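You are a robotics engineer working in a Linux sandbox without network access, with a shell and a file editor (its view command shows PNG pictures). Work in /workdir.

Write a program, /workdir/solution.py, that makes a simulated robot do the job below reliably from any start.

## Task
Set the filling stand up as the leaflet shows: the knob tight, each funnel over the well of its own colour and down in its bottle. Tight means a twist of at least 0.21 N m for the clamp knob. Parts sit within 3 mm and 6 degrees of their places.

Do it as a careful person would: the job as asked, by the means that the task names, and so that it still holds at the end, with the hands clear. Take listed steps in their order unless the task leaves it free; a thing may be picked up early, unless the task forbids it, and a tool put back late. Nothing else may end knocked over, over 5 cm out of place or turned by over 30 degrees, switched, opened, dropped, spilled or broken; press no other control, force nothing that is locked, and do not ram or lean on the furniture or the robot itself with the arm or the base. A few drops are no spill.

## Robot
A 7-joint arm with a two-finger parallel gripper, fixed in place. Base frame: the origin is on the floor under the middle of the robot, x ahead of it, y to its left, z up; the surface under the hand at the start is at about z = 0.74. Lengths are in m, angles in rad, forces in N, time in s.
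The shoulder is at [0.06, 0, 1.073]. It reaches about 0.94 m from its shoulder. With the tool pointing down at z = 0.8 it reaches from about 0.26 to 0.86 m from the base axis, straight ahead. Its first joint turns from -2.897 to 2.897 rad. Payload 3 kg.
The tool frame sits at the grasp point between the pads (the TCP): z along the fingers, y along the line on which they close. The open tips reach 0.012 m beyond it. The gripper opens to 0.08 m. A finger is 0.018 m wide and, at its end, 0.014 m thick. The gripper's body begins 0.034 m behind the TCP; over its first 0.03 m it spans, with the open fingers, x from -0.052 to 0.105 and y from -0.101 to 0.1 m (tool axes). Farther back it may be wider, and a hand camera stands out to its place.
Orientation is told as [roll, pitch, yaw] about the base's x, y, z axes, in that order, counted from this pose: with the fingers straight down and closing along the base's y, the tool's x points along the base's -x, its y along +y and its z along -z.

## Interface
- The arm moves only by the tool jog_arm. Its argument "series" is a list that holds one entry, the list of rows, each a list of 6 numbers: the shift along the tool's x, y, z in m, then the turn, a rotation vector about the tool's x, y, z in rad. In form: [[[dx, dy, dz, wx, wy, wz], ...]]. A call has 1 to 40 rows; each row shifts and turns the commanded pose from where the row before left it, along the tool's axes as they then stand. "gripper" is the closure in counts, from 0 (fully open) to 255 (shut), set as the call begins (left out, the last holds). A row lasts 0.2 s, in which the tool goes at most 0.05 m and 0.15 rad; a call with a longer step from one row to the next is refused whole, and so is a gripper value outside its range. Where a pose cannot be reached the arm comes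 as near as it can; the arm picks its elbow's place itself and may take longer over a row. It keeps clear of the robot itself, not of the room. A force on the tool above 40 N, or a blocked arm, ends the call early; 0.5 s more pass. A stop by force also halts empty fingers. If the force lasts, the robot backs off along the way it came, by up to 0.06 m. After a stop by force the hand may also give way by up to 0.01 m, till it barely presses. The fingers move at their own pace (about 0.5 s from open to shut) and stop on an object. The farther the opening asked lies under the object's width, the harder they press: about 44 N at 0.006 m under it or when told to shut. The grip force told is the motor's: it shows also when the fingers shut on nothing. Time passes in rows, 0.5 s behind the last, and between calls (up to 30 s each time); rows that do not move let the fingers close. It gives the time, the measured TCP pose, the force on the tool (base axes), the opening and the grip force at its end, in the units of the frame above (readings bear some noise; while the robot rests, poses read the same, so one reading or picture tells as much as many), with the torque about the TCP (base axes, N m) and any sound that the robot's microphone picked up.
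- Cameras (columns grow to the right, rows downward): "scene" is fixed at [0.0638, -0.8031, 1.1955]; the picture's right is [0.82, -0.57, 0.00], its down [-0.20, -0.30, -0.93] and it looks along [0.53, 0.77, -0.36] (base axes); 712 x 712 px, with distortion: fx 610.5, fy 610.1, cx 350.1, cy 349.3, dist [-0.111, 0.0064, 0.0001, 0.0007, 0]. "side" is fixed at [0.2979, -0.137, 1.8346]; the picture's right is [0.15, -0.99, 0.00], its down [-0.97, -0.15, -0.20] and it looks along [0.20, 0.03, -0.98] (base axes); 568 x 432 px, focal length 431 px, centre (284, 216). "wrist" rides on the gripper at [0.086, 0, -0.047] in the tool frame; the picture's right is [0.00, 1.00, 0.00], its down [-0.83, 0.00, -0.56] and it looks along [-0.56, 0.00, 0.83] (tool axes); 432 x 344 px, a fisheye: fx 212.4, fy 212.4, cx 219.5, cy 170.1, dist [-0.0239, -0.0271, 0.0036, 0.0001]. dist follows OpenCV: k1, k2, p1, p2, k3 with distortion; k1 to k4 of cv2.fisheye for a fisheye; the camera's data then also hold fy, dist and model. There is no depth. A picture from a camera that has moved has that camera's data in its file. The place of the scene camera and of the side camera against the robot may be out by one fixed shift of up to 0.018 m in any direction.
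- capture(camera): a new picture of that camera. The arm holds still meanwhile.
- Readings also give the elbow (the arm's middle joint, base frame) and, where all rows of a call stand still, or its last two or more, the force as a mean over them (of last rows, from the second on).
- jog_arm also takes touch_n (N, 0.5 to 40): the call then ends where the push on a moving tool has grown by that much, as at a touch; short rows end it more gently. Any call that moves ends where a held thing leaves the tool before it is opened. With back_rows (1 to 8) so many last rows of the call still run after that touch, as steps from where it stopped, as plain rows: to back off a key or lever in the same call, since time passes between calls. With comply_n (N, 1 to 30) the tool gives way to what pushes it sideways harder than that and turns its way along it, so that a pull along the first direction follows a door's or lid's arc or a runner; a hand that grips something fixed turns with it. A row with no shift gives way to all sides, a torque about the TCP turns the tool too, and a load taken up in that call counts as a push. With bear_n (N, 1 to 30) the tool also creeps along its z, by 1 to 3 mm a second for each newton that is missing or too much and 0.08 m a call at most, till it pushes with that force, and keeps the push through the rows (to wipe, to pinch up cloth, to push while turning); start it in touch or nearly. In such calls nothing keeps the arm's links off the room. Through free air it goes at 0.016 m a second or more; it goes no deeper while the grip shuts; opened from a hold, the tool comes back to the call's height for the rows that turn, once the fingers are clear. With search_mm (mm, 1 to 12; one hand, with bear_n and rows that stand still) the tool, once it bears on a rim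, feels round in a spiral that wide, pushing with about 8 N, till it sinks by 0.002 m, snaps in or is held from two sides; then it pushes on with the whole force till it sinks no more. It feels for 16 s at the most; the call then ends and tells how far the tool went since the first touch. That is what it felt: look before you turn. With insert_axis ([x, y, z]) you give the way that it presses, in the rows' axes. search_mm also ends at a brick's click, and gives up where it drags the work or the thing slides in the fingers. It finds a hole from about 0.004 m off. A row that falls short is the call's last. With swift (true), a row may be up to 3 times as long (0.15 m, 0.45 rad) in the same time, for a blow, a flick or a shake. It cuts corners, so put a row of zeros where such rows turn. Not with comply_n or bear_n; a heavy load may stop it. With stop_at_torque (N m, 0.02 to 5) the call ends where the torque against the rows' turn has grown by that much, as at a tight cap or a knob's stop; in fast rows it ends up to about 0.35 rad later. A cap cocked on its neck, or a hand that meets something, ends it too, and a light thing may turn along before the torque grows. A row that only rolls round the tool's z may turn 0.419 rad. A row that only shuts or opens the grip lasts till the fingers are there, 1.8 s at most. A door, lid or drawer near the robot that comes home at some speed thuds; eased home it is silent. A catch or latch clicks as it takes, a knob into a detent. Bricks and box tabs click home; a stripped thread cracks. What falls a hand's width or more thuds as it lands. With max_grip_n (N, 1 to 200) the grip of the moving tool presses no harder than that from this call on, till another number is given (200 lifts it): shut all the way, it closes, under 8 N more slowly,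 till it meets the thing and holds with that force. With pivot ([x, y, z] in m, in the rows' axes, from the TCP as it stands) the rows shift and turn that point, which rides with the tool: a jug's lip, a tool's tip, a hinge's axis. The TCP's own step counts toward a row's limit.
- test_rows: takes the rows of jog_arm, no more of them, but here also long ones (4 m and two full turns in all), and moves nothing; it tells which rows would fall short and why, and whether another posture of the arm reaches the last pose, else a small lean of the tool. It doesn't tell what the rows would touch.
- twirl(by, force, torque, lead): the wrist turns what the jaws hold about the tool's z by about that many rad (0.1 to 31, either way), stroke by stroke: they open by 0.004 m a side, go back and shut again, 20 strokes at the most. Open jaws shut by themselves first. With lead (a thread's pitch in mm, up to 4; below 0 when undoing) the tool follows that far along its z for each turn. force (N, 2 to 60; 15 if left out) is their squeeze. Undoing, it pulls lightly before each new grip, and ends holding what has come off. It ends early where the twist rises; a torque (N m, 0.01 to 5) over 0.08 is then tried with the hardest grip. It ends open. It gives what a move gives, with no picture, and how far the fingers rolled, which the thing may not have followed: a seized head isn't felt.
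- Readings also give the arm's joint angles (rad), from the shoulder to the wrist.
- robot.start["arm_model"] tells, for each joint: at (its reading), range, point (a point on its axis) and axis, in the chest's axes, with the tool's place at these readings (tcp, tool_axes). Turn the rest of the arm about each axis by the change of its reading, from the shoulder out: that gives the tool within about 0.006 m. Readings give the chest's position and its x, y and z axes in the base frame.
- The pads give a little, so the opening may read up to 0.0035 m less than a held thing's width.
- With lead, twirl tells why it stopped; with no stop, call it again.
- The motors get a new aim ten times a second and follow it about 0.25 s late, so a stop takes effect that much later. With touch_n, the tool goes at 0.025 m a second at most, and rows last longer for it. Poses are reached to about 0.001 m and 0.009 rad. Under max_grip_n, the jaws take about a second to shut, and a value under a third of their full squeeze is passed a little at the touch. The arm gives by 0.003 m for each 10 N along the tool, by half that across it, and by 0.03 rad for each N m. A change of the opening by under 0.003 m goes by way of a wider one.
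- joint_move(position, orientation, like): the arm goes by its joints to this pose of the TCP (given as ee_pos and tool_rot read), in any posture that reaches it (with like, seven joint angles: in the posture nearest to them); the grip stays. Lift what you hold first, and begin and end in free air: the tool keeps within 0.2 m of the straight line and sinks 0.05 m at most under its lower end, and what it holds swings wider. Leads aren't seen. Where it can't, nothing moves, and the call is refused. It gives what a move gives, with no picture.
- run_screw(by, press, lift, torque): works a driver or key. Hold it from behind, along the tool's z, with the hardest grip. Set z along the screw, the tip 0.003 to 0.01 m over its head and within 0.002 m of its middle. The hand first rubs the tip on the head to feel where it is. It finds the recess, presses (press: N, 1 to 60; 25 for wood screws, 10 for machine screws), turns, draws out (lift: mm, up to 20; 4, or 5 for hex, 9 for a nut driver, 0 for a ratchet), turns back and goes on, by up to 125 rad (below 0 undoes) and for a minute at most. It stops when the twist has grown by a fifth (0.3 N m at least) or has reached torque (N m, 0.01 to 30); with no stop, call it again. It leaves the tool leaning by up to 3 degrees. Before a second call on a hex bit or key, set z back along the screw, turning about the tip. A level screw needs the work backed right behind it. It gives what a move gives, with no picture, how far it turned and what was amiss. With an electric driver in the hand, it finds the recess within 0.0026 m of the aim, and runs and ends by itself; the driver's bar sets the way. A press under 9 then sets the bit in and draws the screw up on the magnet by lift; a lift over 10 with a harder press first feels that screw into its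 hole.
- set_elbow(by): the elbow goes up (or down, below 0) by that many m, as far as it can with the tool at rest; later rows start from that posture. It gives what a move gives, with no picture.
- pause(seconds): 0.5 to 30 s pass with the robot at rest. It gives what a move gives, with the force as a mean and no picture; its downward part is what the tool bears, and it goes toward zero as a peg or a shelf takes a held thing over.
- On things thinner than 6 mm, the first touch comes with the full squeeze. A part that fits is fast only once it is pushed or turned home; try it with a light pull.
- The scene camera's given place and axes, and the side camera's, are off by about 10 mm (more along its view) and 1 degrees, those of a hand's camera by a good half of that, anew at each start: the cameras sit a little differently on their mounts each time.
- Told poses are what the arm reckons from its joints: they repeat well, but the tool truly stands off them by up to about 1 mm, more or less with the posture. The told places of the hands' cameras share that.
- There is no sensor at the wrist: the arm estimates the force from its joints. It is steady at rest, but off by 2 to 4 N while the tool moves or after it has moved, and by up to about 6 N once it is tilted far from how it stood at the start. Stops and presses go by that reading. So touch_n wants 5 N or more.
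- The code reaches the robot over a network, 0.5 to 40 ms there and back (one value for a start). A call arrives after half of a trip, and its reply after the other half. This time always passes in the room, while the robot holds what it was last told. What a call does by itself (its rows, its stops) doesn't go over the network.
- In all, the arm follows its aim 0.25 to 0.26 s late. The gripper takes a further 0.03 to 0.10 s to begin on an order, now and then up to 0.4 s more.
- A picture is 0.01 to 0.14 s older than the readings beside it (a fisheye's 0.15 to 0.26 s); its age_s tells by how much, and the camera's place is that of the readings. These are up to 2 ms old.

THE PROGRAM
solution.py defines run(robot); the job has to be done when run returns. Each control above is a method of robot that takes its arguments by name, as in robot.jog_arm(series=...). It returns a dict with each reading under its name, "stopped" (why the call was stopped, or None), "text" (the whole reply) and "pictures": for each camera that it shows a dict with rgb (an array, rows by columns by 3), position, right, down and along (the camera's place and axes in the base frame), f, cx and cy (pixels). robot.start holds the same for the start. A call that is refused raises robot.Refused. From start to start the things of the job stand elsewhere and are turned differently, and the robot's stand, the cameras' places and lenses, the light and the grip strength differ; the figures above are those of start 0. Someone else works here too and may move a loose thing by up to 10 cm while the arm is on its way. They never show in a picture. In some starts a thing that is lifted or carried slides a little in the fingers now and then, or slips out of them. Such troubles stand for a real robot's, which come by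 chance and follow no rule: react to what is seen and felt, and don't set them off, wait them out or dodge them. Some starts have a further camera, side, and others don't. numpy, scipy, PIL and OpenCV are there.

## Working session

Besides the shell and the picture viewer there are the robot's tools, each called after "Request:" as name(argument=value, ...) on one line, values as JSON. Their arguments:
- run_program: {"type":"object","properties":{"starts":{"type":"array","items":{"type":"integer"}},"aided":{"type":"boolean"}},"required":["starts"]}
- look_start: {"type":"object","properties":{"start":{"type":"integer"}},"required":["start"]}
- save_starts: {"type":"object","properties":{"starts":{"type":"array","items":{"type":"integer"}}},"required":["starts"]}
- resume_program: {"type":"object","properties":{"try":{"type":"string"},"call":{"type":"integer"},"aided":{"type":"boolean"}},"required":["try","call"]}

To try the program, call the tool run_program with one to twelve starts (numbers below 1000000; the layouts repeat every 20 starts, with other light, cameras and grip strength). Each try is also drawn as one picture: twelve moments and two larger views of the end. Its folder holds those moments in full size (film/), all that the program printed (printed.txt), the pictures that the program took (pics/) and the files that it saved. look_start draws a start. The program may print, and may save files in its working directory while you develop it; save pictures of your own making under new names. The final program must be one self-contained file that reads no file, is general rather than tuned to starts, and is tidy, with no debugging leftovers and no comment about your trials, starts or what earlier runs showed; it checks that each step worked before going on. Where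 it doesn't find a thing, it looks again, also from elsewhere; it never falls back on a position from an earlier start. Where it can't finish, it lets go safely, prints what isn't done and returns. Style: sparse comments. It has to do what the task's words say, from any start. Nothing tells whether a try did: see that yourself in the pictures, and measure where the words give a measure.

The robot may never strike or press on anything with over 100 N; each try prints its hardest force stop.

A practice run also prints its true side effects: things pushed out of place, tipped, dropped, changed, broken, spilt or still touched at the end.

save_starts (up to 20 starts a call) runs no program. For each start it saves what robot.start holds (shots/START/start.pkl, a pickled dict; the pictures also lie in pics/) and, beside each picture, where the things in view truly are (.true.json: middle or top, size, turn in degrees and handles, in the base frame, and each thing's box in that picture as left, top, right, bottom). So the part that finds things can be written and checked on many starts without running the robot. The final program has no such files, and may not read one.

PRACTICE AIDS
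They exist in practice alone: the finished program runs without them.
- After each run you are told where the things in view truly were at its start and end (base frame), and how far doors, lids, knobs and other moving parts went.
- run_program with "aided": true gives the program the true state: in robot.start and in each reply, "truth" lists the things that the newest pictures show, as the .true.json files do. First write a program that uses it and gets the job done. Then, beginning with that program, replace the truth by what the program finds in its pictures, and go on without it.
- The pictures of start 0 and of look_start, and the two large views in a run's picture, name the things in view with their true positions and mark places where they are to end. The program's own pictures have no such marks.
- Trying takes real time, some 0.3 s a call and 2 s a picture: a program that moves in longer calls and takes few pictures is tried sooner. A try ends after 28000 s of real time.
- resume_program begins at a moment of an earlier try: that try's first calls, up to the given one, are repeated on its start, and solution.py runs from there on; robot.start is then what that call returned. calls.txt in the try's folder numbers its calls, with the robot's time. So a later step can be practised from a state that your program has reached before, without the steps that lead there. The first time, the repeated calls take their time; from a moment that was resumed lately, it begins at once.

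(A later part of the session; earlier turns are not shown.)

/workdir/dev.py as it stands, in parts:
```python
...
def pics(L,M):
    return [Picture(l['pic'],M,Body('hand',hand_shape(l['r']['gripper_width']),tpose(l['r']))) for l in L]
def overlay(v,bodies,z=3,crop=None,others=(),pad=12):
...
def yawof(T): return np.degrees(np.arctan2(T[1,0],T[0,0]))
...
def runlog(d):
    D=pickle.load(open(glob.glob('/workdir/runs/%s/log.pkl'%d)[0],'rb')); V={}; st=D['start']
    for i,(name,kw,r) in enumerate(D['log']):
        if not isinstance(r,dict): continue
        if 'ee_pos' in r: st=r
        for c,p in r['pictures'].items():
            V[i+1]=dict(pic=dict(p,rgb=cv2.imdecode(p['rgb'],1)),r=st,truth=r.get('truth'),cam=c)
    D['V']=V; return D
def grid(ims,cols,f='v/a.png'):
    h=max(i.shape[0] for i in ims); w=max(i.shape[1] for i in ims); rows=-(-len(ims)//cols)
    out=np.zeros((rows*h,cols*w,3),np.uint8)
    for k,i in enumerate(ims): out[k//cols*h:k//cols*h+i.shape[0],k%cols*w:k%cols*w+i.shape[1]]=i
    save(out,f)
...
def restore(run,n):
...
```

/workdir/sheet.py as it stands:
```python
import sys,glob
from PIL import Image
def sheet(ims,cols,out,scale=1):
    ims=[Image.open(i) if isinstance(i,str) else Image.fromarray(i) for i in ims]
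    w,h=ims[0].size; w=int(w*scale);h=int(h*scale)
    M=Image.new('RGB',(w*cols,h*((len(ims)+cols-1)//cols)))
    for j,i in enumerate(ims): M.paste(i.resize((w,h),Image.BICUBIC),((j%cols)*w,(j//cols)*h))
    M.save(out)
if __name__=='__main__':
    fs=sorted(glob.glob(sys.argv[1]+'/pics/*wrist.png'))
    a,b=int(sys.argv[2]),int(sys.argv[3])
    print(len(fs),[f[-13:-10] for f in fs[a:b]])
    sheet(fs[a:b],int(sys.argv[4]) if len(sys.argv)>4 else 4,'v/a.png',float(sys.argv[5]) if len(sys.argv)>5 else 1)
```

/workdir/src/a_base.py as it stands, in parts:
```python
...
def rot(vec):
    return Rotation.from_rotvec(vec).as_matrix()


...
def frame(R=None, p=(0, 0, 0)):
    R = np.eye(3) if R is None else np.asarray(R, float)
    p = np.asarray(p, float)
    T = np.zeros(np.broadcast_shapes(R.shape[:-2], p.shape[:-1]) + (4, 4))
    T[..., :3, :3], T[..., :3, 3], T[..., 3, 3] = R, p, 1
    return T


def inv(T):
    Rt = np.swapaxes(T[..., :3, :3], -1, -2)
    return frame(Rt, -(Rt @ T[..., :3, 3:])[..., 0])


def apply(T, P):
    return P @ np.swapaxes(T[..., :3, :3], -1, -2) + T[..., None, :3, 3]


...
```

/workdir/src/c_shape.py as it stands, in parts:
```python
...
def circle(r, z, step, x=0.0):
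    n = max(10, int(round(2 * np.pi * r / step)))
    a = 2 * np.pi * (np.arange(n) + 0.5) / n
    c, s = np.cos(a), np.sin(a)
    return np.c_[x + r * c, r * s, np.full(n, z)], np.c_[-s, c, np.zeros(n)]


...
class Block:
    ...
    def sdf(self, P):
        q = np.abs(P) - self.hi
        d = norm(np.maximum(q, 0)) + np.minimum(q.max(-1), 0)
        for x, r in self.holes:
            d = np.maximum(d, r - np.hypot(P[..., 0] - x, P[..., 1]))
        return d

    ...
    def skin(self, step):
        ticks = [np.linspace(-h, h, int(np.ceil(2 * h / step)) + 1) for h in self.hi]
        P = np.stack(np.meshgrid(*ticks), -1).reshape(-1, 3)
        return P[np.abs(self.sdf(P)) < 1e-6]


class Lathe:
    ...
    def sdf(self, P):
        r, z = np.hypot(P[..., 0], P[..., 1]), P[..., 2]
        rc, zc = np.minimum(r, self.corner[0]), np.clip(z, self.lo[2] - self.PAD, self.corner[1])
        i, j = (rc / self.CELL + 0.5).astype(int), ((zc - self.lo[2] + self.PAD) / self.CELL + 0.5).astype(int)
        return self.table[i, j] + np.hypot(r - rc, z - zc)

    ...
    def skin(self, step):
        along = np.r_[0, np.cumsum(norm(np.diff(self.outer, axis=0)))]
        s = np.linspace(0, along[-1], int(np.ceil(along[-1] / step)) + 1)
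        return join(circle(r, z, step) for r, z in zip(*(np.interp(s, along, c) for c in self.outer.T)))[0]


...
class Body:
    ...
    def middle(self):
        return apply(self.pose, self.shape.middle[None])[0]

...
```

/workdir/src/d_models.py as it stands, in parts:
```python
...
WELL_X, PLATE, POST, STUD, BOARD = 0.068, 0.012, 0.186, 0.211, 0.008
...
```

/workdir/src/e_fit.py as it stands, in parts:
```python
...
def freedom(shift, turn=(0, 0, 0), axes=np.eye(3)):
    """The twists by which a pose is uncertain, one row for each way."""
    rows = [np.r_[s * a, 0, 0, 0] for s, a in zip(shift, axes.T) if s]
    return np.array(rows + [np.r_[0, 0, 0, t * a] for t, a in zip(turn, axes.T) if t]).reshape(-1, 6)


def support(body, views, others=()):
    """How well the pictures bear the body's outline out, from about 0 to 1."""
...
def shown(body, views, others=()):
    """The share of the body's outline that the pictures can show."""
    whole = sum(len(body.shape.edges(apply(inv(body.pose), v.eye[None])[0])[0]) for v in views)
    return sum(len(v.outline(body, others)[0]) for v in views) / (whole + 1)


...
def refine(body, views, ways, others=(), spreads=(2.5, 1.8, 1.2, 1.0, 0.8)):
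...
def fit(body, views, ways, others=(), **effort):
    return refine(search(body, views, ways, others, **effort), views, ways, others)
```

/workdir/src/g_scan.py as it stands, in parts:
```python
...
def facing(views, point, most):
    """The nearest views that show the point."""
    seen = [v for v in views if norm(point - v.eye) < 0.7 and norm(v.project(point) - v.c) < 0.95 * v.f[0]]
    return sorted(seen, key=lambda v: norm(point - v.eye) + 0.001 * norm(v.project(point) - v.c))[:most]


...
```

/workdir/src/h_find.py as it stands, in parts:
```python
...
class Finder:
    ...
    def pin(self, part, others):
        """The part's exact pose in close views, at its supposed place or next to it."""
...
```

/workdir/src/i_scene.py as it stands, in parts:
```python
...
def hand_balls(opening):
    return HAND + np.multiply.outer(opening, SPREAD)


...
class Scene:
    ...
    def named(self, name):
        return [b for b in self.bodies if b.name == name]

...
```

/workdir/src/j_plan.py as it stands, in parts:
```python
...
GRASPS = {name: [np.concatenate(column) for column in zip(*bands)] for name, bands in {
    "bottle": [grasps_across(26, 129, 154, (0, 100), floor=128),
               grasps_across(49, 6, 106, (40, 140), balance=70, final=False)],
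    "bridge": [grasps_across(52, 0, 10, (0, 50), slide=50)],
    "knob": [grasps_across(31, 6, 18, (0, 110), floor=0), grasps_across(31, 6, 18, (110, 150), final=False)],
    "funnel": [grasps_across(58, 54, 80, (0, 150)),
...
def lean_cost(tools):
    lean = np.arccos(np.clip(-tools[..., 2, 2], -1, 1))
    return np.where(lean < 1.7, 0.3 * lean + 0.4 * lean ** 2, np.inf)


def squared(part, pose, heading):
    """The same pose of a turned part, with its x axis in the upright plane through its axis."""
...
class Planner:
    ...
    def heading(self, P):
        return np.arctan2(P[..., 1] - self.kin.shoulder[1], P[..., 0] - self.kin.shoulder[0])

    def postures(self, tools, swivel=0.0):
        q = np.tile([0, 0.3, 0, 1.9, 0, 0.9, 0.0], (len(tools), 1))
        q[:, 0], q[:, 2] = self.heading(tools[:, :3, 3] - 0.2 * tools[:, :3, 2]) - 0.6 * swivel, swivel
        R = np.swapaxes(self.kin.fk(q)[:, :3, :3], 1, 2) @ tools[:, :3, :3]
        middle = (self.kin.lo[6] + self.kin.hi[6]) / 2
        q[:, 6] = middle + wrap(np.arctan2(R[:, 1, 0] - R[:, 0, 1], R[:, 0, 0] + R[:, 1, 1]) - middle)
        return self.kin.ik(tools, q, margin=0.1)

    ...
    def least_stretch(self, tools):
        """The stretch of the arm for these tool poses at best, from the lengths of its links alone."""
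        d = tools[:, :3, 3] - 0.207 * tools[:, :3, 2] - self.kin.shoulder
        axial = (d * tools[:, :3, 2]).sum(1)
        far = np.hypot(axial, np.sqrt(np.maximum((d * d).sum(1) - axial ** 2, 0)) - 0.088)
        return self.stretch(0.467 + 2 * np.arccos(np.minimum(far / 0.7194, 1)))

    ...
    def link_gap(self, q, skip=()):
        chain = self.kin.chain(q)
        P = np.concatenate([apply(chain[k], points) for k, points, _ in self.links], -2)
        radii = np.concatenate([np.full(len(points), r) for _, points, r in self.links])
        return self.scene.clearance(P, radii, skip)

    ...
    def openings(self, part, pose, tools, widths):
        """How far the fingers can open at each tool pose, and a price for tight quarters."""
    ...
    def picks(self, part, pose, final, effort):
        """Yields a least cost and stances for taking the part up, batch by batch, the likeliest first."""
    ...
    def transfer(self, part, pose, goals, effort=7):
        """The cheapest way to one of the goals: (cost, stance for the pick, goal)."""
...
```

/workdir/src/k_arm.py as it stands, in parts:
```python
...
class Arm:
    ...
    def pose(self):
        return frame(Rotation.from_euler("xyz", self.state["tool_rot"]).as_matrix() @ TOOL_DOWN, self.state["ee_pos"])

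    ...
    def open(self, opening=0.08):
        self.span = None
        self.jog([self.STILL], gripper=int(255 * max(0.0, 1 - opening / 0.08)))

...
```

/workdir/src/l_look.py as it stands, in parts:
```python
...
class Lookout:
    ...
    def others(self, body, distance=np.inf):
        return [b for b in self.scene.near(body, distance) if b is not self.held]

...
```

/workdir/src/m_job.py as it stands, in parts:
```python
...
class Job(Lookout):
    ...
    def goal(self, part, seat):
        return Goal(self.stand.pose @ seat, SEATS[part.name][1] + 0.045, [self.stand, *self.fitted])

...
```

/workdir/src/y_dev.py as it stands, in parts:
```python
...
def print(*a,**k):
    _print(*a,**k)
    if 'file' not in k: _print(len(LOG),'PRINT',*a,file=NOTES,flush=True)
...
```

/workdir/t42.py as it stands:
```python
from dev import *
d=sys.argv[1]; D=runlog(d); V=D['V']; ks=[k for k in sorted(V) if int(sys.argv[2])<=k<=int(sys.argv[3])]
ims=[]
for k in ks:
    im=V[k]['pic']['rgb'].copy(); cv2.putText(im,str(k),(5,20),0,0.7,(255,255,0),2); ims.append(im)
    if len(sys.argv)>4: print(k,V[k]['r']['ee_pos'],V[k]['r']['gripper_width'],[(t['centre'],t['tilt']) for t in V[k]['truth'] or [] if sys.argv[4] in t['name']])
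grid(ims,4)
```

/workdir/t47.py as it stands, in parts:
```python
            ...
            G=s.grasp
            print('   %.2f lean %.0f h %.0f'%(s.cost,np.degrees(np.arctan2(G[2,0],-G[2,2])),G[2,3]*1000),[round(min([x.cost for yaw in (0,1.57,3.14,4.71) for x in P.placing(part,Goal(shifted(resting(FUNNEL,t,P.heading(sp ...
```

View /workdir/runs/027_start101/film.png

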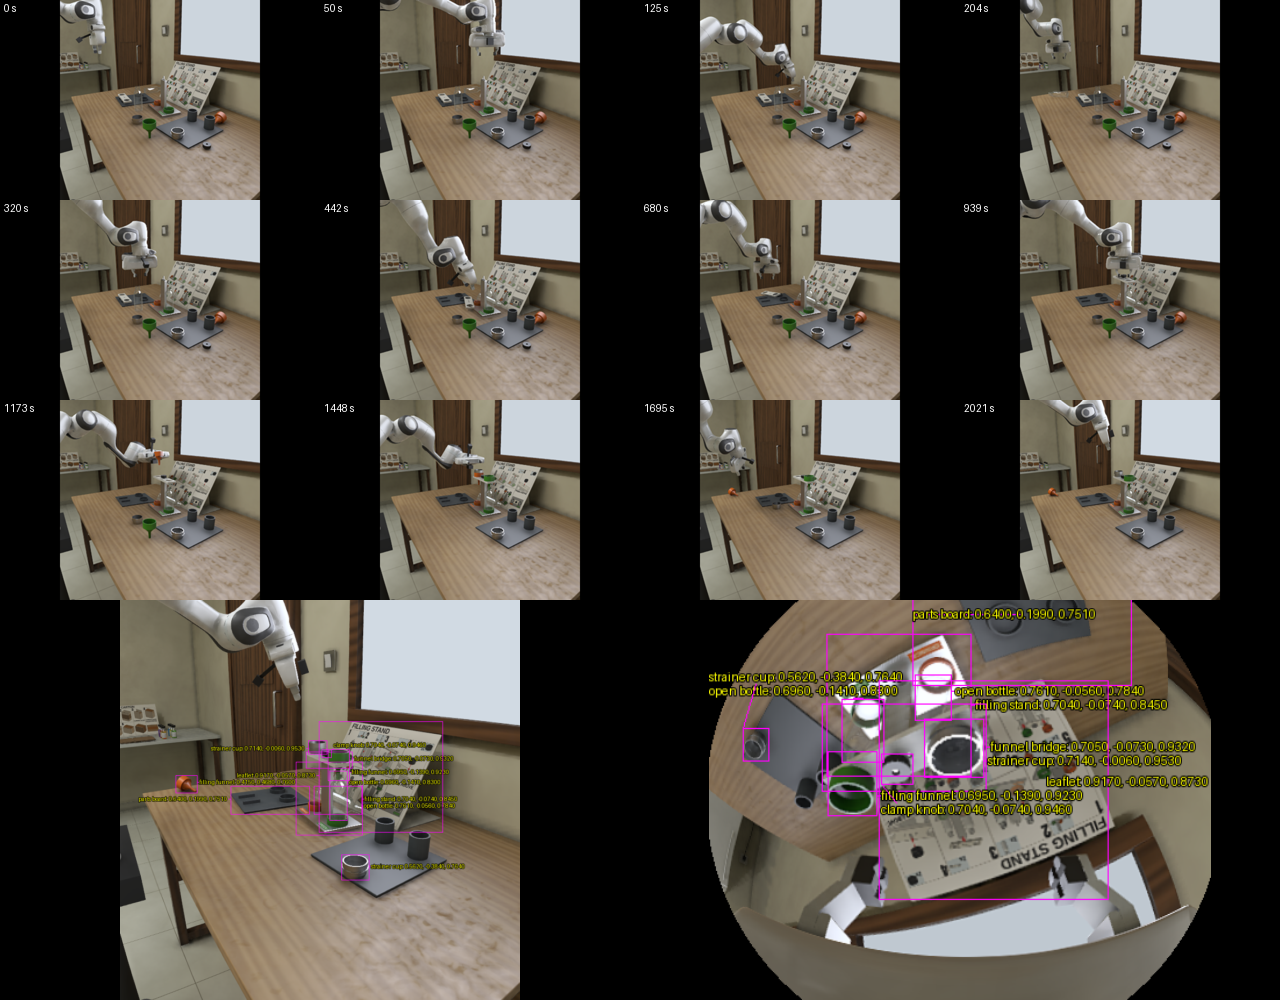

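```bash
cd /workdir && export OMP_NUM_THREADS=1 OPENBLAS_NUM_THREADS=1 && awk '$1>=345 && $1<=416' runs/027_start101/notes.txt | cut -c1-200; (python3 replay.py 027_start101 828 >/dev/null &  python3 replay.py 027_start100 224 > /dev/null; python3 replay.py 027_start101 349 >/dev/null; wait); python3 t42.py 027_start101 345 375
```

```text
345 held bridge 0.5216 0.6681 0.1032 [-0.36, 0.81, 1.81] (2.0mm 2.4deg)
349 held bridge 0.6172 0.6562 0.03901 [-0.15, 0.79, 0.28] (0.9mm 0.1deg)
375 pool stand 0.02 at[0.833, -0.309, 0.846] t0.0; stand 0.00 at[0.501, -0.197, 0.846] t0.0; stand 0.00 at[0.558, -0.278, 0.846] t0.0;
375 find again stand 0.22
415 KEYS heard=thud
416 PRINT Trying again: the part has slipped
```

View /workdir/v/a.png

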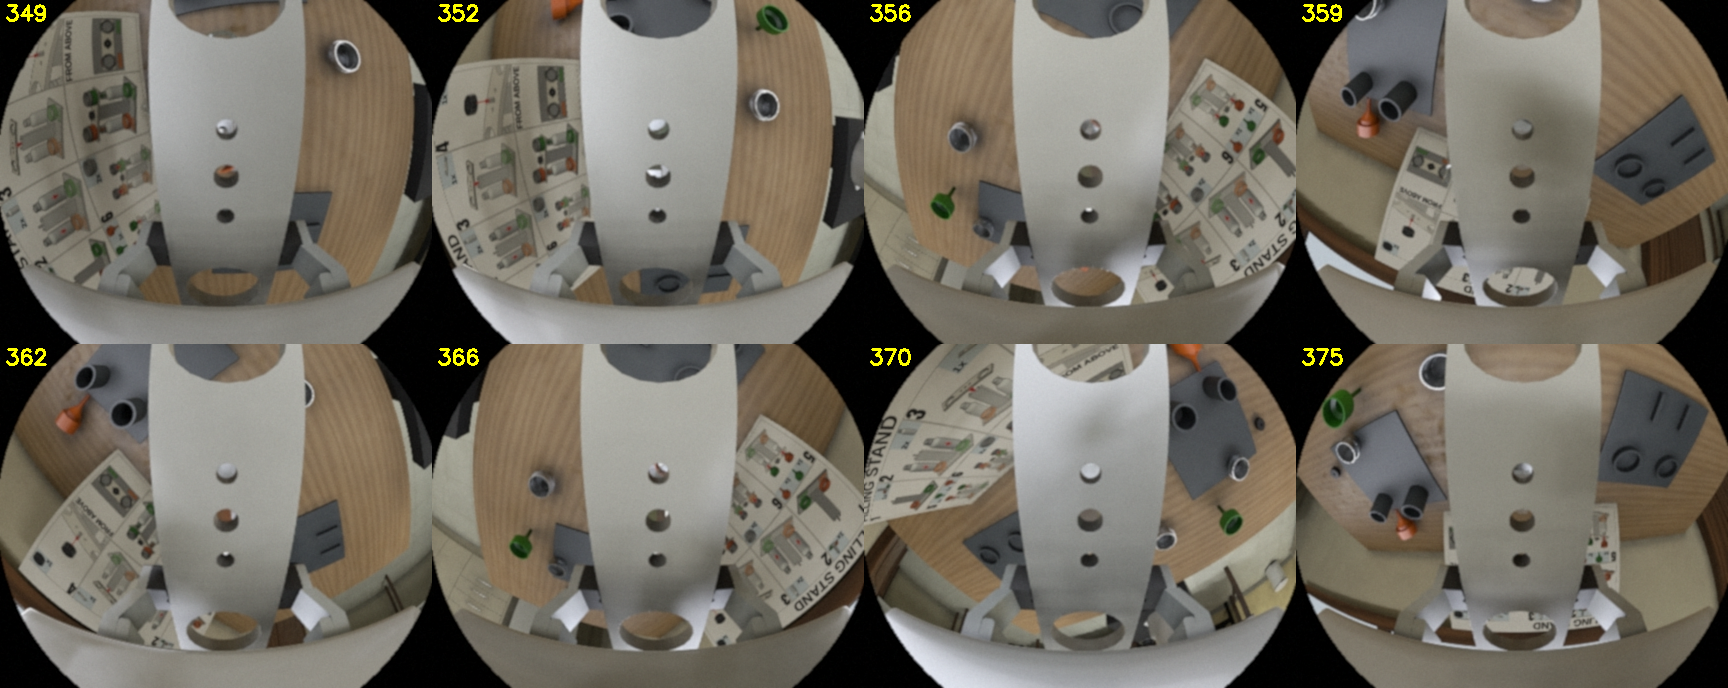

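```bash
cd /workdir && export OMP_NUM_THREADS=1 OPENBLAS_NUM_THREADS=1 && grep -h "confirm knob\|plan" runs/02[2-5]_start{40,60}/notes.txt | grep -A1 "confirm knob" | head; cat > t61.py <<'E'
from dev import *
run='027_start100'; D=runlog(run); V=D['V']; job=restore(run,224)
for b in job.scene.bodies: print(b.name,round(b.score,2),b.middle,round(yawof(b.pose)))
print(job.scene.table.pose,job.scene.table.shape.hi)
ks=[k for k in sorted(V) if k<=224][-3:]
vs=pics([V[k] for k in ks],job.arm.mount)
ims=[overlay(v,[b for b in job.scene.bodies if b.name!='prop'],z=1) for v in vs]
run='027_start101'; D=runlog(run); V=D['V']; job=restore(run,828)
ks=[k for k in sorted(V) if k<=839][-3:]
vs=pics([V[k] for k in ks],job.arm.mount)
cup=job.held or min(job.scene.named('cup'),key=lambda b:-b.middle[2]); job.held=None
cup.pose=job.stand.pose@frame(None,(-WELL_X,0,0.2052))
F=Finder(vs,table=job.scene.table); st=F.settle
def sp(g,v):
    b=st(g,v); print(b.score,support(b,v,F.known),b.middle,b.pose[2,2]); ims.append(overlay(v[0],[b],crop=344,others=F.known)); return b
F.settle=sp
F.pin(cup,job.others(cup,0.12))
grid(ims,3)
E
python3 t61.py
```

```text
222 confirm knob 0.64 at[0.834, -0.348, 0.749] t0.0; (1.4mm 0.7deg)
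222 plan 2.37 0.0515 19.2 [-6.17, 0.25, 17.56]
264 confirm knob 0.73 at[0.454, -0.059, 0.953] t0.0; (0.9mm 0.0deg)
304 confirm knob 0.61 at[0.454, -0.059, 0.945] t0.0; (0.7mm 0.0deg)
316 plan 9.996e-09 0.0995 0 [0.0, 0.0, 67.0]
--
226 confirm knob 0.66 at[0.833, -0.349, 0.749] t0.0; (0.8mm 0.3deg)
226 plan 2.221 0.0515 19.2 [-6.17, 0.26, 17.56]
268 confirm knob 0.76 at[0.453, -0.06, 0.953] t0.0; (1.1mm 0.0deg)
308 confirm knob 0.62 at[0.453, -0.059, 0.945] t0.0; (0.4mm 0.0deg)
leaflet 0.86 [ 0.8961 -0.0501  0.8721] -94
prop 0.0 [ 0.9183 -0.0518  0.8   ] -94
stand 0.73 [ 0.4526 -0.0595  0.8449] -82
tube board 0.68 [ 0.6557 -0.3211  0.7701] -90
bridge 0.75 [ 0.452  -0.0589  0.9314] -82
ring board 0.63 [0.6242 0.2627 0.7482] -58
funnel 0.82 [ 0.4235 -0.3856  0.7787] 0
funnel 0.77 [ 0.4865 -0.2655  0.7792] 0
cup 0.77 [ 0.6732 -0.3518  0.7627] 0
cup 0.73 [ 0.6854 -0.212   0.7649] 0
knob 0.67 [ 0.8319 -0.3492  0.7479] 0
bottle 0.19 [ 0.4624 -0.1294  0.8284] -82
bottle 0.26 [0.444  0.0091 0.8284] -82
[[ 0.0015  1.      0.      0.6486]
 [-1.      0.0015  0.     -0.0503]
 [ 0.      0.      1.      0.74  ]
 [ 0.      0.      0.      1.    ]] [0.648 0.399 0.   ]
0.7179976733041119 0.7179976733041119 [ 0.7141 -0.0067  0.9604] 0.9999987270719347
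0.7297316712450884 0.7297316712450884 [ 0.7144 -0.0066  0.9606] -0.9997728395182197
```

View /workdir/v/a.png

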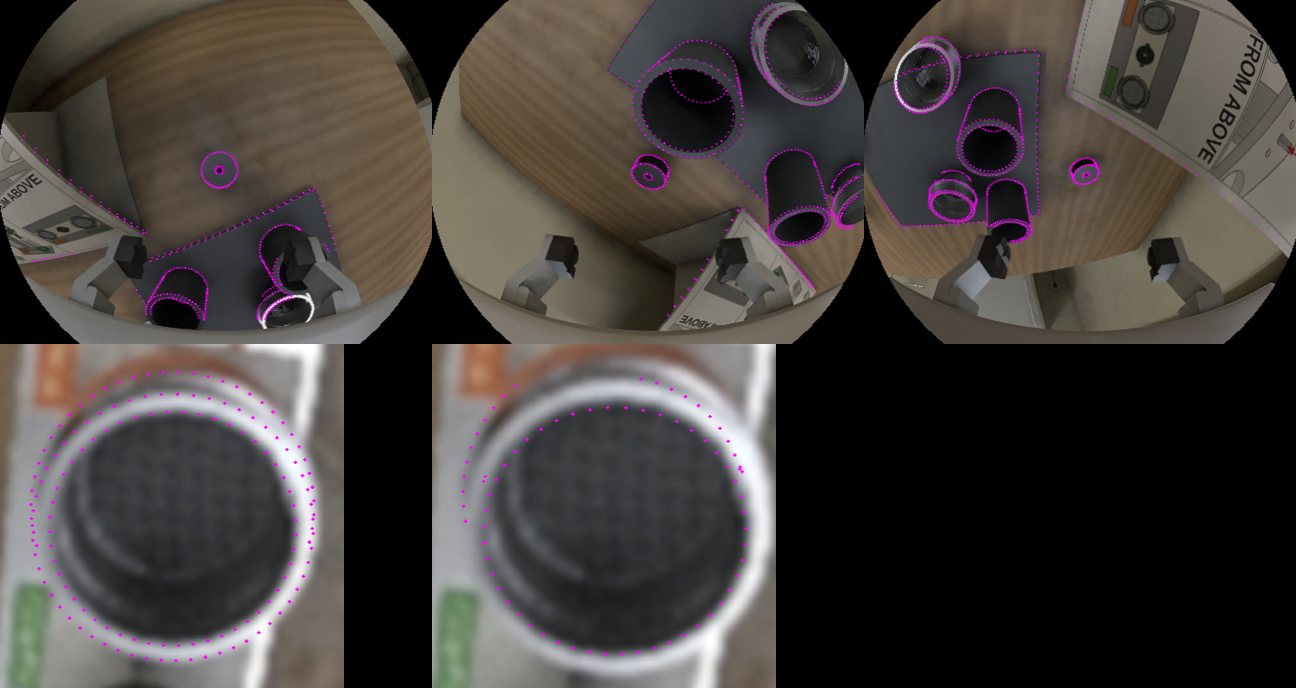

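```bash
cd /workdir && export OMP_NUM_THREADS=1 OPENBLAS_NUM_THREADS=1 && cat t51.py; cat > t62.py <<'E'
from dev import *
run='027_start100'; job=restore(run,224); P=job.planner
knob=job.scene.named('knob')[0]; goal=job.goal(knob,frame(None,(0,0,0.2047)))
grasps,widths,flaws,finals=GRASPS['knob']
tools=squared(knob,knob.pose,P.heading(knob.middle))@grasps
ls=P.least_stretch(tools); k=np.flatnonzero(np.isfinite(ls+lean_cost(tools))); print(len(tools),len(k))
cost,op=P.openings(knob,knob.pose,tools[k],widths[k]); k2=k[np.isfinite(cost)]; print(len(k2))
for j in k2[:40]:
    q,ok=P.postures(tools[j][None]); print(j,np.degrees(np.arccos(-tools[j,2,2])).round(1),tools[j,:3,2],ls[j].round(2),ok,q[0].round(2),P.link_gap(q,[knob]).round(3))
t=time.time()
for least,st in P.picks(knob,knob.pose,True,7): print(least,len(st),[round(s.cost,2) for s in st[:5]])
print(P.transfer(knob,knob.pose,[goal]),time.time()-t)
E
python3 t62.py
```

```text
"""random displaced parts: does the planner get them home?"""
from dev import *
L=[l.split() for l in open('/tmp/list.txt')]
def setup(run,n,name,rng,mode):
    job=restore(run,n); S=job.scene; names=list(SEATS)
    for nm in names[:names.index(name)]:
        xs=(-WELL_X,WELL_X) if WANTED[nm]==2 else (0,)
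        for b,x in zip(S.named(nm),xs):
            b.pose=job.stand.pose@frame(None,(x,0,KNOB_HOME if nm=='knob' else SEATS[nm][0])); job.fitted.append(b)
    parts=S.named(name); part=parts[rng.integers(len(parts))]
    xs=[-WELL_X,WELL_X] if WANTED[name]==2 else [0]
    if len(parts)==2:
        x=xs.pop(rng.integers(2))
        if rng.random()<0.5:
            o=[p for p in parts if p is not part][0]; o.pose=job.stand.pose@frame(None,(x,0,SEATS[name][0])); job.fitted.append(o)
        elif name!='funnel': xs.append(x)
    tilt=rng.choice(dict(bottle=[0,0,SIDE],bridge=[0],knob=[0,0,0,SIDE,np.pi],funnel=[0,1.27,1.27,np.pi],cup=[0,0,0,np.pi])[name])
    for _ in range(200):
        p=part.middle[:2]+rng.uniform(0.02,0.1)*rot_z(rng.uniform(0,6.28))[:2,0]
        for z in (0.7405,0.7485):
            T=shifted(resting(part.shape,tilt,rng.uniform(0,6.28)),np.r_[p,z])
            B=part_balls(part.shape,T)
            if min(b.sdf(B[:,:3]).min() for b in S.bodies if b is not part)>(-0.003 if z>0.745 else 0.004) and (z<0.745 or any(b.sdf(np.r_[p,0.744][None])[0]<0 for b in S.bodies if 'board' in b.name)):
                if z>0.745 and min(b.sdf(B[B[:,2]>0.756,:3]).min() for b in S.bodies if b is not part)<0.004: continue
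                part.pose=T; return job,part,[frame(None,(x,0,SEATS[name][0])) for x in xs],tilt
    return None
def chain(job,part,seats):
    P=job.planner; goals=[job.goal(part,s) for s in seats]; out=''
    for k in range(4):
        cost,stance,goal=P.transfer(part,part.pose,goals)
        if cost>3: cost,stance,goal=min((cost-1,stance,goal),P.staging(part,goals),key=lambda p:p[0])
        if stance is None: return out+' FAIL'
        out+=' %.1f'%cost
        if goal in goals: return out
        part.pose=goal.pose
        t=np.arccos(goal.pose[2,2].clip(-1,1))
        if t>1.4 and part.name in('funnel','cup','knob'):
            part.pose=shifted(resting(part.shape,dict(funnel=1.27,cup=1.27,knob=SIDE)[part.name],np.arctan2(goal.pose[1,2],goal.pose[0,2])),np.r_[part.middle[:2],0.7405])
    return out+' LOOP'
if __name__=='__main__':
  for seed in (map(int,sys.argv[2:]) if sys.argv[1]=='l' else range(int(sys.argv[1]),int(sys.argv[2]))):
    rng=np.random.default_rng(seed); run,n=L[seed%20]; name=rng.choice(['bottle','bottle','bridge','knob','funnel','funnel','cup','cup'])
    r=setup(run,n,str(name),rng,0)
    if r is None: continue
    job,part,seats,tilt=r; t=time.time(); far=norm(part.middle[:2]-job.arm.kin.shoulder[:2])
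    near=[(b.name,round(b.sdf(part_balls(part.shape,part.pose)[:,:3]).min()*1000)) for b in job.scene.near(part,0.03)]
    print(seed,run,name,'t%.0f r%.2f'%(np.degrees(tilt),far),near,chain(job,part,seats),'%.0fs'%(time.time()-t),flush=True)
8099 962
0
0.5337904066225947 0 []
1.1171905638738708 0 []
2.4269197490241314 0 []
(inf, None, None) 0.15853452682495117
```

```bash
cd /workdir && export OMP_NUM_THREADS=1 OPENBLAS_NUM_THREADS=1 && cat > t63.py <<'E'
from dev import *
run='027_start100'; job=restore(run,224); P=job.planner; S=job.scene
knob=job.scene.named('knob')[0]; goal=job.goal(knob,frame(None,(0,0,0.2047)))
rng=np.random.default_rng(1)
def test(tools,label):
    ls=P.least_stretch(tools); k=np.flatnonzero(np.isfinite(ls+lean_cost(tools))); tools=tools[k]; ls=ls[k]
    H=hand_balls(0.04); X=apply(tools,H[:,:3])
    room={b.name:(b.sdf(X)-H[:,3]).min(1) for b in S.bodies if b.name in('leaflet','prop','tube board')}
    room['table']=(X[...,2]-0.74-H[:,3]).min(1); room['self']=(knob.sdf(X)-H[:,3]).min(1)
    m=np.min(list(room.values()),0); print(label,len(k),(m>0.0015).sum())
    for j in np.argsort(-m)[:6]:
        print('  lean %.1f'%np.degrees(np.arccos(-tools[j,2,2])),'x',tools[j,:3,0].round(2),'y',tools[j,:3,1].round(2),'stretch %.2f'%ls[j],{n:round(r[j]*1000,1) for n,r in room.items()},((inv(knob.pose)@tools[j])[:3,3]*1000).round(1))
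grasps=GRASPS['knob'][0]
tools=squared(knob,knob.pose,P.heading(knob.middle))@grasps
test(tools,'plain')
for r in (0.08,0.15):
    test(np.concatenate([tools@frame(rot([s*r,0,0])) for s in (-1,1)]),'roll %.2f'%r)
E
python3 t63.py
```

```text
plain 962 0
  lean 19.2 x [ 0.94 -0.04  0.33] y [-0.04 -1.   -0.  ] stretch 0.27 {'leaflet': np.float64(0.9), 'prop': np.float64(42.7), 'tube board': np.float64(3.7), 'table': np.float64(2.5), 'self': np.float64(4.1)} [-6.2  0.3 17.6]
  lean 29.6 x [ 0.86 -0.11  0.49] y [-0.12 -0.99 -0.  ] stretch 0.02 {'leaflet': np.float64(-0.1), 'prop': np.float64(35.4), 'tube board': np.float64(0.9), 'table': np.float64(-0.2), 'self': np.float64(4.1)} [-6.3  0.8 15.4]
  lean 33.7 x [ 0.83 -0.05  0.55] y [-0.06 -1.   -0.  ] stretch 0.04 {'leaflet': np.float64(0.8), 'prop': np.float64(34.7), 'tube board': np.float64(-0.3), 'table': np.float64(1.3), 'self': np.float64(4.1)} [ 2.  -0.1 17. ]
  lean 27.8 x [0.85 0.23 0.47] y [ 0.27 -0.96 -0.  ] stretch 0.48 {'leaflet': np.float64(19.0), 'prop': np.float64(41.2), 'tube board': np.float64(1.7), 'table': np.float64(-0.5), 'self': np.float64(4.1)} [ 6.1  1.7 15. ]
  lean 24.1 x [0.91 0.06 0.41] y [ 0.07 -1.   -0.  ] stretch 0.17 {'leaflet': np.float64(11.4), 'prop': np.float64(44.1), 'tube board': np.float64(-0.6), 'table': np.float64(4.9), 'self': np.float64(4.1)} [-3.2 -0.2 20.3]
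  lean 39.3 x [ 0.76 -0.14  0.63] y [-0.19 -0.98 -0.  ] stretch 0.00 {'leaflet': np.float64(-1.4), 'prop': np.float64(38.6), 'tube board': np.float64(-1.9), 'table': np.float64(8.8), 'self': np.float64(4.1)} [-0.3  0.  24.4]
roll 0.08 1962 4
  lean 19.0 x [0.9  0.29 0.32] y [ 0.28 -0.96  0.08] stretch 0.45 {'leaflet': np.float64(23.4), 'prop': np.float64(47.3), 'tube board': np.float64(4.8), 'table': np.float64(5.6), 'self': np.float64(3.3)} [-2.9 -0.9 23.2]
  lean 21.6 x [ 0.93 -0.11  0.36] y [-0.08 -0.99 -0.07] stretch 0.27 {'leaflet': np.float64(2.7), 'prop': np.float64(44.8), 'tube board': np.float64(3.7), 'table': np.float64(2.5), 'self': np.float64(3.3)} [-4.2  0.5 20.2]
  lean 19.5 x [0.93 0.17 0.33] y [ 0.16 -0.98  0.08] stretch 0.52 {'leaflet': np.float64(6.5), 'prop': np.float64(38.2), 'tube board': np.float64(8.7), 'table': np.float64(1.6), 'self': np.float64(3.3)} [ 2.6  0.5 19.2]
  lean 24.5 x [0.91 0.06 0.41] y [ 0.03 -1.    0.07] stretch 0.10 {'leaflet': np.float64(5.4), 'prop': np.float64(36.7), 'tube board': np.float64(1.5), 'table': np.float64(2.6), 'self': np.float64(3.3)} [-3.2 -0.2 20.3]
  lean 30.3 x [ 0.85 -0.14  0.5 ] y [-0.12 -0.99 -0.07] stretch 0.06 {'leaflet': np.float64(2.3), 'prop': np.float64(43.9), 'tube board': np.float64(1.4), 'table': np.float64(5.2), 'self': np.float64(3.1)} [ 0.  0. 23.]
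  lean 30.3 x [ 0.85 -0.14  0.5 ] y [-0.12 -0.99 -0.07] stretch 0.06 {'leaflet': np.float64(1.3), 'prop': np.float64(43.9), 'tube board': np.float64(1.3), 'table': np.float64(3.0), 'self': np.float64(3.1)} [ 0.   0.  20.8]
roll 0.15 2039 3
  lean 17.2 x [0.9  0.34 0.26] y [ 0.31 -0.94  0.14] stretch 0.56 {'leaflet': np.float64(18.5), 'prop': np.float64(40.8), 'tube board': np.float64(6.1), 'table': np.float64(3.6), 'self': np.float64(2.7)} [ 0.  0. 23.]
  lean 20.3 x [0.9  0.29 0.32] y [ 0.26 -0.96  0.14] stretch 0.22 {'leaflet': np.float64(18.8), 'prop': np.float64(40.5), 'tube board': np.float64(3.4), 'table': np.float64(3.6), 'self': np.float64(2.5)} [-2.9 -0.9 23.2]
  lean 18.3 x [0.89 0.35 0.28] y [ 0.32 -0.94  0.14] stretch 0.38 {'leaflet': np.float64(22.2), 'prop': np.float64(42.4), 'tube board': np.float64(2.1), 'table': np.float64(4.0), 'self': np.float64(2.5)} [-2.1 -0.8 23.5]
  lean 37.3 x [0.8  0.01 0.59] y [-0.07 -0.99  0.12] stretch 0.00 {'leaflet': np.float64(1.4), 'prop': np.float64(28.9), 'tube board': np.float64(1.7), 'table': np.float64(4.7), 'self': np.float64(2.3)} [-1.  -0.  24.2]
  lean 17.2 x [0.9  0.34 0.26] y [ 0.31 -0.94  0.14] stretch 0.59 {'leaflet': np.float64(17.4), 'prop': np.float64(38.7), 'tube board': np.float64(4.3), 'table': np.float64(1.4), 'self': np.float64(2.8)} [ 0.   0.  20.8]
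  lean 22.7 x [ 0.93 -0.11  0.36] y [-0.06 -0.99 -0.14] stretch 0.41 {'leaflet': np.float64(8.6), 'prop': np.float64(49.0), 'tube board': np.float64(0.9), 'table': np.float64(0.5), 'self': np.float64(2.5)} [-4.2  0.5 20.2]
```

```bash
cd /workdir && export OMP_NUM_THREADS=1 OPENBLAS_NUM_THREADS=1 && tail -4 runs/027_start119/notes.txt; python3 replay.py 027_start119 305 >/dev/null; cat > t64.py <<'E'
from dev import *
run='027_start119'; D=runlog(run); V=D['V']; job=restore(run,305)
for b in job.scene.bodies: print(b.name,round(b.score,2),b.middle,round(yawof(b.pose)),b.pose[:3,2])
ks=[k for k in sorted(V) if k<=305][-3:]
vs=pics([V[k] for k in ks],job.arm.mount)
ims=[cv2.resize(v.rgb,None,fx=1.5,fy=1.5) for v in vs]
# top view
im=np.full((516,648,3),255,np.uint8); c=np.array([0.85,0.33]); s=1200
def px(P): return np.c_[324+(P[:,0]-c[0])*s,258-(P[:,1]-c[1])*s].astype(int)
for b in job.scene.bodies:
    P=apply(b.pose,b.shape.skin(0.003))
    P=P[np.argsort(P[:,2])]
    for u,z in zip(px(P),P[:,2]): cv2.circle(im,tuple(u),1,tuple(int(x) for x in cv2.applyColorMap(np.uint8([[min(255,(z-0.735)*1500)]]),cv2.COLORMAP_JET)[0,0,::-1]),-1)
cv2.line(im,tuple(px(np.array([[0.06,0,0]]))[0]),tuple(px(np.array([[0.888,0.335,0]]))[0]),(0,0,0))
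grid(ims+[im],2)
E
python3 t64.py
```

```text
305 recheck cup 0.3756
305 confirm funnel 0.66 at[0.888, 0.336, 0.762] t72.9; (1.5mm 1.2deg)
305 PRINT Stopped because the funnel can't be grasped. Not done: funnel, cup
306 PRINT cpu 60 calls 306 t 624
leaflet 0.72 [0.7704 0.5635 0.8721] -46 [0. 0. 1.]
prop 0.0 [0.7865 0.5789 0.8   ] -46 [0. 0. 1.]
stand 0.76 [0.5404 0.4519 0.8456] 50 [0. 0. 1.]
tube board 0.7 [0.7608 0.2382 0.7709] -45 [0. 0. 1.]
bridge 0.74 [0.5403 0.452  0.9322] 51 [0. 0. 1.]
ring board 0.65 [0.3489 0.6115 0.7485] -32 [0. 0. 1.]
funnel 0.76 [0.6942 0.1418 0.7869] 0 [ 0.0006 -0.0024  1.    ]
funnel 0.66 [0.8877 0.3356 0.7621] 60 [0.4469 0.8449 0.294 ]
cup 0.73 [0.5732 0.1788 0.7549] 0 [-0.0338 -0.0332  0.9989]
cup 0.64 [0.7957 0.1067 0.7603] 2 [ 0.2321 -0.2502  0.94  ]
knob 0.57 [0.5402 0.4514 0.9458] 50 [ 0. -0.  1.]
bottle 0.27 [0.4961 0.3981 0.8291] 50 [-0.  0.  1.]
bottle 0.25 [0.5838 0.5033 0.8291] 50 [-0.  0.  1.]
```

View /workdir/v/a.png

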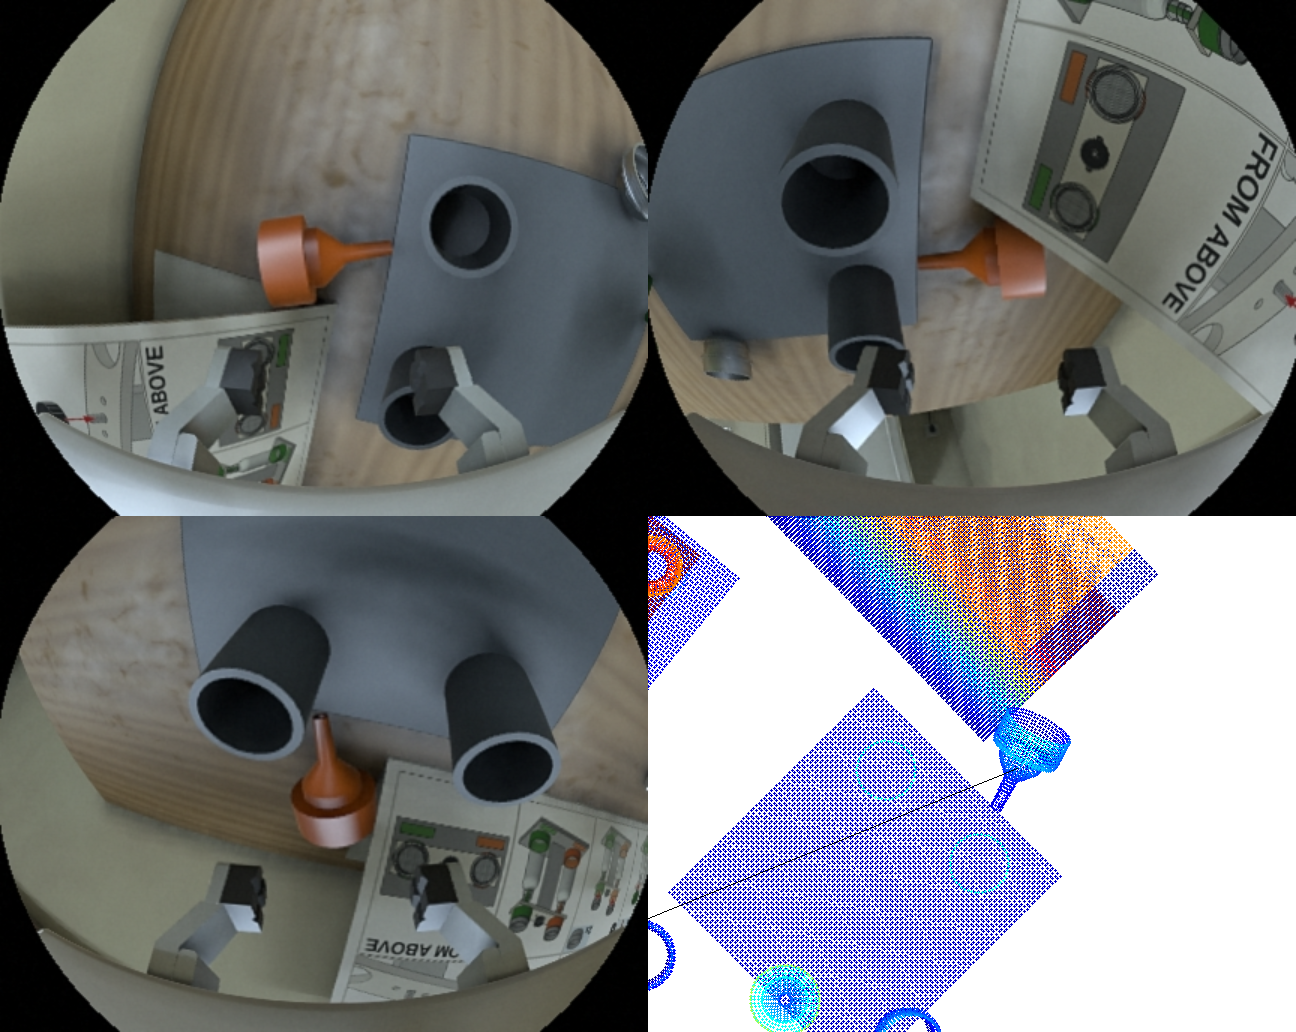

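```bash
cd /workdir && export OMP_NUM_THREADS=1 OPENBLAS_NUM_THREADS=1 && cat > t65.py <<'E'
from dev import *
run='027_start119'; job=restore(run,305); P=job.planner; S=job.scene
part=[f for f in S.named('funnel') if f.pose[2,2]<0.9][0]
rng=np.random.default_rng(int(sys.argv[1]) if len(sys.argv)>1 else 0)
base=squared(part,part.pose,0)
def far(tools):
    d = tools[:, :3, 3] - 0.207 * tools[:, :3, 2] - P.kin.shoulder
    axial = (d * tools[:, :3, 2]).sum(1)
    return np.hypot(axial, np.sqrt(np.maximum((d * d).sum(1) - axial ** 2, 0)) - 0.088)
FAR=0.7194*np.cos((0.62-0.467)/2)
def rooms(tools,w):
    H=hand_balls(w+0.012); X=apply(tools,H[...,:3])
    room={b.name:(b.sdf(X)-H[...,3]).min(1) for b in S.bodies if b.name in('leaflet','prop','tube board')}
    room['table']=(X[...,2]-0.74-H[...,3]).min(1); room['self']=(part.sdf(X)-H[...,3]).min(1); room['reach']=FAR-far(tools)+0.004
    return room
G,W,FL,FIN=GRASPS['funnel']
for w in np.unique(W):
  for lim in (0.2,0.35,0.5):
    k=np.flatnonzero(W==w); k=k[np.isfinite(lean_cost(base@G[k]))]; k=rng.choice(k,600)
    x=np.zeros((600,6)); sig=np.array([0.002,0.001,0.002,0.15,0.1,0.15])
    for it in range(14):
        x=x+rng.normal(size=x.shape)*sig*0.85**it
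        x[:,:3]=np.clip(x[:,:3],-0.003,0.003); m=np.hypot(x[:,3],x[:,5]); x[:,[3,5]]*=np.minimum(1,lim/m)[:,None]
        tools=base@G[k]@frame(rot(x[:,3:]),x[:,:3]); R=rooms(tools,W[k]+0.02*m.clip(0,lim)); sc=np.min(list(R.values()),0)
        o=np.argsort(-sc); j=o[0]
        best=(sc[j],{n:round(float(r[j])*1000,1) for n,r in R.items()},x[j].round(3),tools[j])
        o=o[:60].repeat(10); x,k=x[o],k[o]
    T=best[3]; print('w',w,'lim',lim,'%.1f'%(best[0]*1000),best[1],best[2],'lean %.0f'%np.degrees(np.arccos(-T[2,2])),'y',T[:3,1].round(2),'x',T[:3,0].round(2),P.postures(T[None])[1],flush=True)
E
time python3 t65.py
```

```text
w 0.011 lim 0.2 -7.4 {'leaflet': 18.4, 'prop': 18.5, 'tube board': -7.4, 'table': 5.0, 'self': 3.4, 'reach': -7.2} [-0.003  0.    -0.003  0.05   0.184  0.187] lean 24 y [-0.69  0.68 -0.26] x [-0.6  -0.73 -0.31] [False]
w 0.011 lim 0.35 -5.1 {'leaflet': 21.0, 'prop': 20.7, 'tube board': -5.1, 'table': 1.9, 'self': 4.5, 'reach': -4.7} [-0.003 -0.002 -0.003 -0.046 -0.055  0.339] lean 25 y [-0.56  0.78 -0.26] x [-0.71 -0.62 -0.34] [False]
w 0.011 lim 0.5 -2.4 {'leaflet': 14.5, 'prop': 15.5, 'tube board': -2.4, 'table': 4.5, 'self': 3.4, 'reach': -2.2} [-0.003  0.003 -0.003  0.09   0.158  0.35 ] lean 26 y [-0.57  0.79 -0.22] x [-0.7  -0.61 -0.37] [False]
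w 0.026 lim 0.2 0.9 {'leaflet': 0.9, 'prop': 3.3, 'tube board': 0.9, 'table': 30.9, 'self': 1.3, 'reach': 7.1} [-0.    -0.003 -0.003 -0.188 -0.117  0.068] lean 42 y [0.39 0.79 0.48] x [-0.65  0.6  -0.47] [ True]
w 0.026 lim 0.35 2.4 {'leaflet': 2.7, 'prop': 18.5, 'tube board': 2.7, 'table': 30.1, 'self': 2.4, 'reach': 2.4} [-0.002 -0.003 -0.003 -0.173  0.02   0.273] lean 37 y [0.54 0.65 0.53] x [-0.62  0.74 -0.27] [ True]
w 0.026 lim 0.5 2.2 {'leaflet': 2.4, 'prop': 14.2, 'tube board': 3.3, 'table': 29.7, 'self': 2.2, 'reach': 3.4} [ 0.002 -0.003 -0.003 -0.188 -0.082  0.227] lean 37 y [0.51 0.68 0.53] x [-0.63  0.71 -0.3 ] [ True]
w 0.058 lim 0.2 -9.1 {'leaflet': -4.8, 'prop': 2.5, 'tube board': -8.9, 'table': -1.9, 'self': 6.3, 'reach': -9.1} [ 0.003  0.003 -0.003  0.097 -0.383  0.175] lean 38 y [-0.73  0.66 -0.18] x [-0.46 -0.66 -0.59] [False]
w 0.058 lim 0.35 -4.3 {'leaflet': -4.3, 'prop': 19.3, 'tube board': -4.0, 'table': 20.3, 'self': 5.7, 'reach': -3.8} [ 0.003 -0.002 -0.002 -0.232 -0.164  0.225] lean 49 y [ 0.68 -0.73 -0.01] x [0.48 0.44 0.76] [False]
w 0.058 lim 0.5 -4.7 {'leaflet': -4.7, 'prop': 16.3, 'tube board': -4.4, 'table': 18.3, 'self': 2.5, 'reach': -4.5} [ 0.003 -0.001 -0.001 -0.449 -0.231  0.221] lean 49 y [ 0.57 -0.82  0.02] x [0.53 0.38 0.76] [False]
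real	0m10.100s
user	0m9.788s
sys	0m0.193s
```

```bash
cd /workdir && export OMP_NUM_THREADS=1 OPENBLAS_NUM_THREADS=1 && cat > t66.py <<'E'
from dev import *
# neighbour refinement against the truth
for run,n,tb,lf in (('027_start119',305,(0.762,0.239),(0.782,0.575)),('027_start100',224,(0.658,-0.32),(0.915,-0.05)),('024_start59',400,(0.762,0.239),(0.782,0.575)),('027_start101',828,(0.658,-0.42),(0.917,-0.057))):
    D=runlog(run); V=D['V']; job=restore(run,n)
    if n==828: n=624
    if n==400: n=[int(l.split()[0]) for l in open(f'runs/{run}/notes.txt') if 'confirm funnel' in l][-1]
    ks=[k for k in sorted(V) if k<=n][-3:]
    vs=pics([V[k] for k in ks],job.arm.mount); ims=[]
    for name,t in (('tube board',tb),('leaflet',lf)):
        b=job.scene.named(name)[0]; others=job.others(b,0.15)
        ways=freedom((0.002,0.002,0.001),(0,0,0.02)) if name!='leaflet' else freedom((0.004,0.003,0),(0,0,0.01))
        r=refine(b,vs,ways,others,(2.5,1.5,1.0)); f=fit(b,vs,ways,others,tries=100,rounds=3)
        print(run,name,'shown %.2f'%shown(b,vs,others),'near',len(facing(vs,b.middle,3)),*['| %.2f %s %.1f'%(s,((x.middle[:2]-t)@b.pose[:2,:2]*1000).round(1),yawof(x.pose)) for x,s in ((b,support(b,vs,others)),(r,r.score),(f,f.score))])
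    if run=='027_start119':
        grid([overlay(v,[x],z=2) for x in (b,f) for v in vs],3)
E
python3 t66.py
```

```text
027_start119 tube board shown 0.73 near 3 | 0.78 [-0.2 -1.4] -45.1 | 0.79 [-0.2 -1.1] -45.1 | 0.79 [-0.2 -1.1] -45.1
027_start119 leaflet shown 0.29 near 1 | 0.53 [  0.3 -16.3] -46.2 | 0.58 [ -0.7 -15.6] -46.4 | 0.66 [ -3. -14.] -46.1
027_start100 tube board shown 0.71 near 2 | 0.74 [ 1.1 -2.3] -90.0 | 0.75 [ 1.  -2.6] -90.2 | 0.75 [ 0.9 -2.6] -90.2
027_start100 leaflet shown 0.28 near 1 | 0.63 [  1.5 -18.8] -94.4 | 0.63 [  2.9 -18.8] -94.5 | 0.68 [  1.9 -20.1] -94.8
024_start59 tube board shown 0.73 near 3 | 0.76 [-0.3 -1.9] -45.3 | 0.77 [ 0.2 -1.4] -45.2 | 0.77 [ 0.1 -1.4] -45.2
024_start59 leaflet shown 0.28 near 0 | 0.69 [  0.5 -17.3] -46.3 | 0.74 [  0.9 -18. ] -46.4 | 0.75 [  1.1 -17.7] -46.7
027_start101 tube board shown 0.73 near 3 | 0.68 [-67.1   4.2] -86.6 | 0.74 [-66.5   4.6] -86.7 | 0.74 [-66.2   4.8] -86.7
027_start101 leaflet shown 0.19 near 1 | 0.70 [ -0.2 -16.8] -91.7 | 0.75 [  0.7 -17.8] -91.9 | 0.76 [  1.  -16.6] -92.3
```

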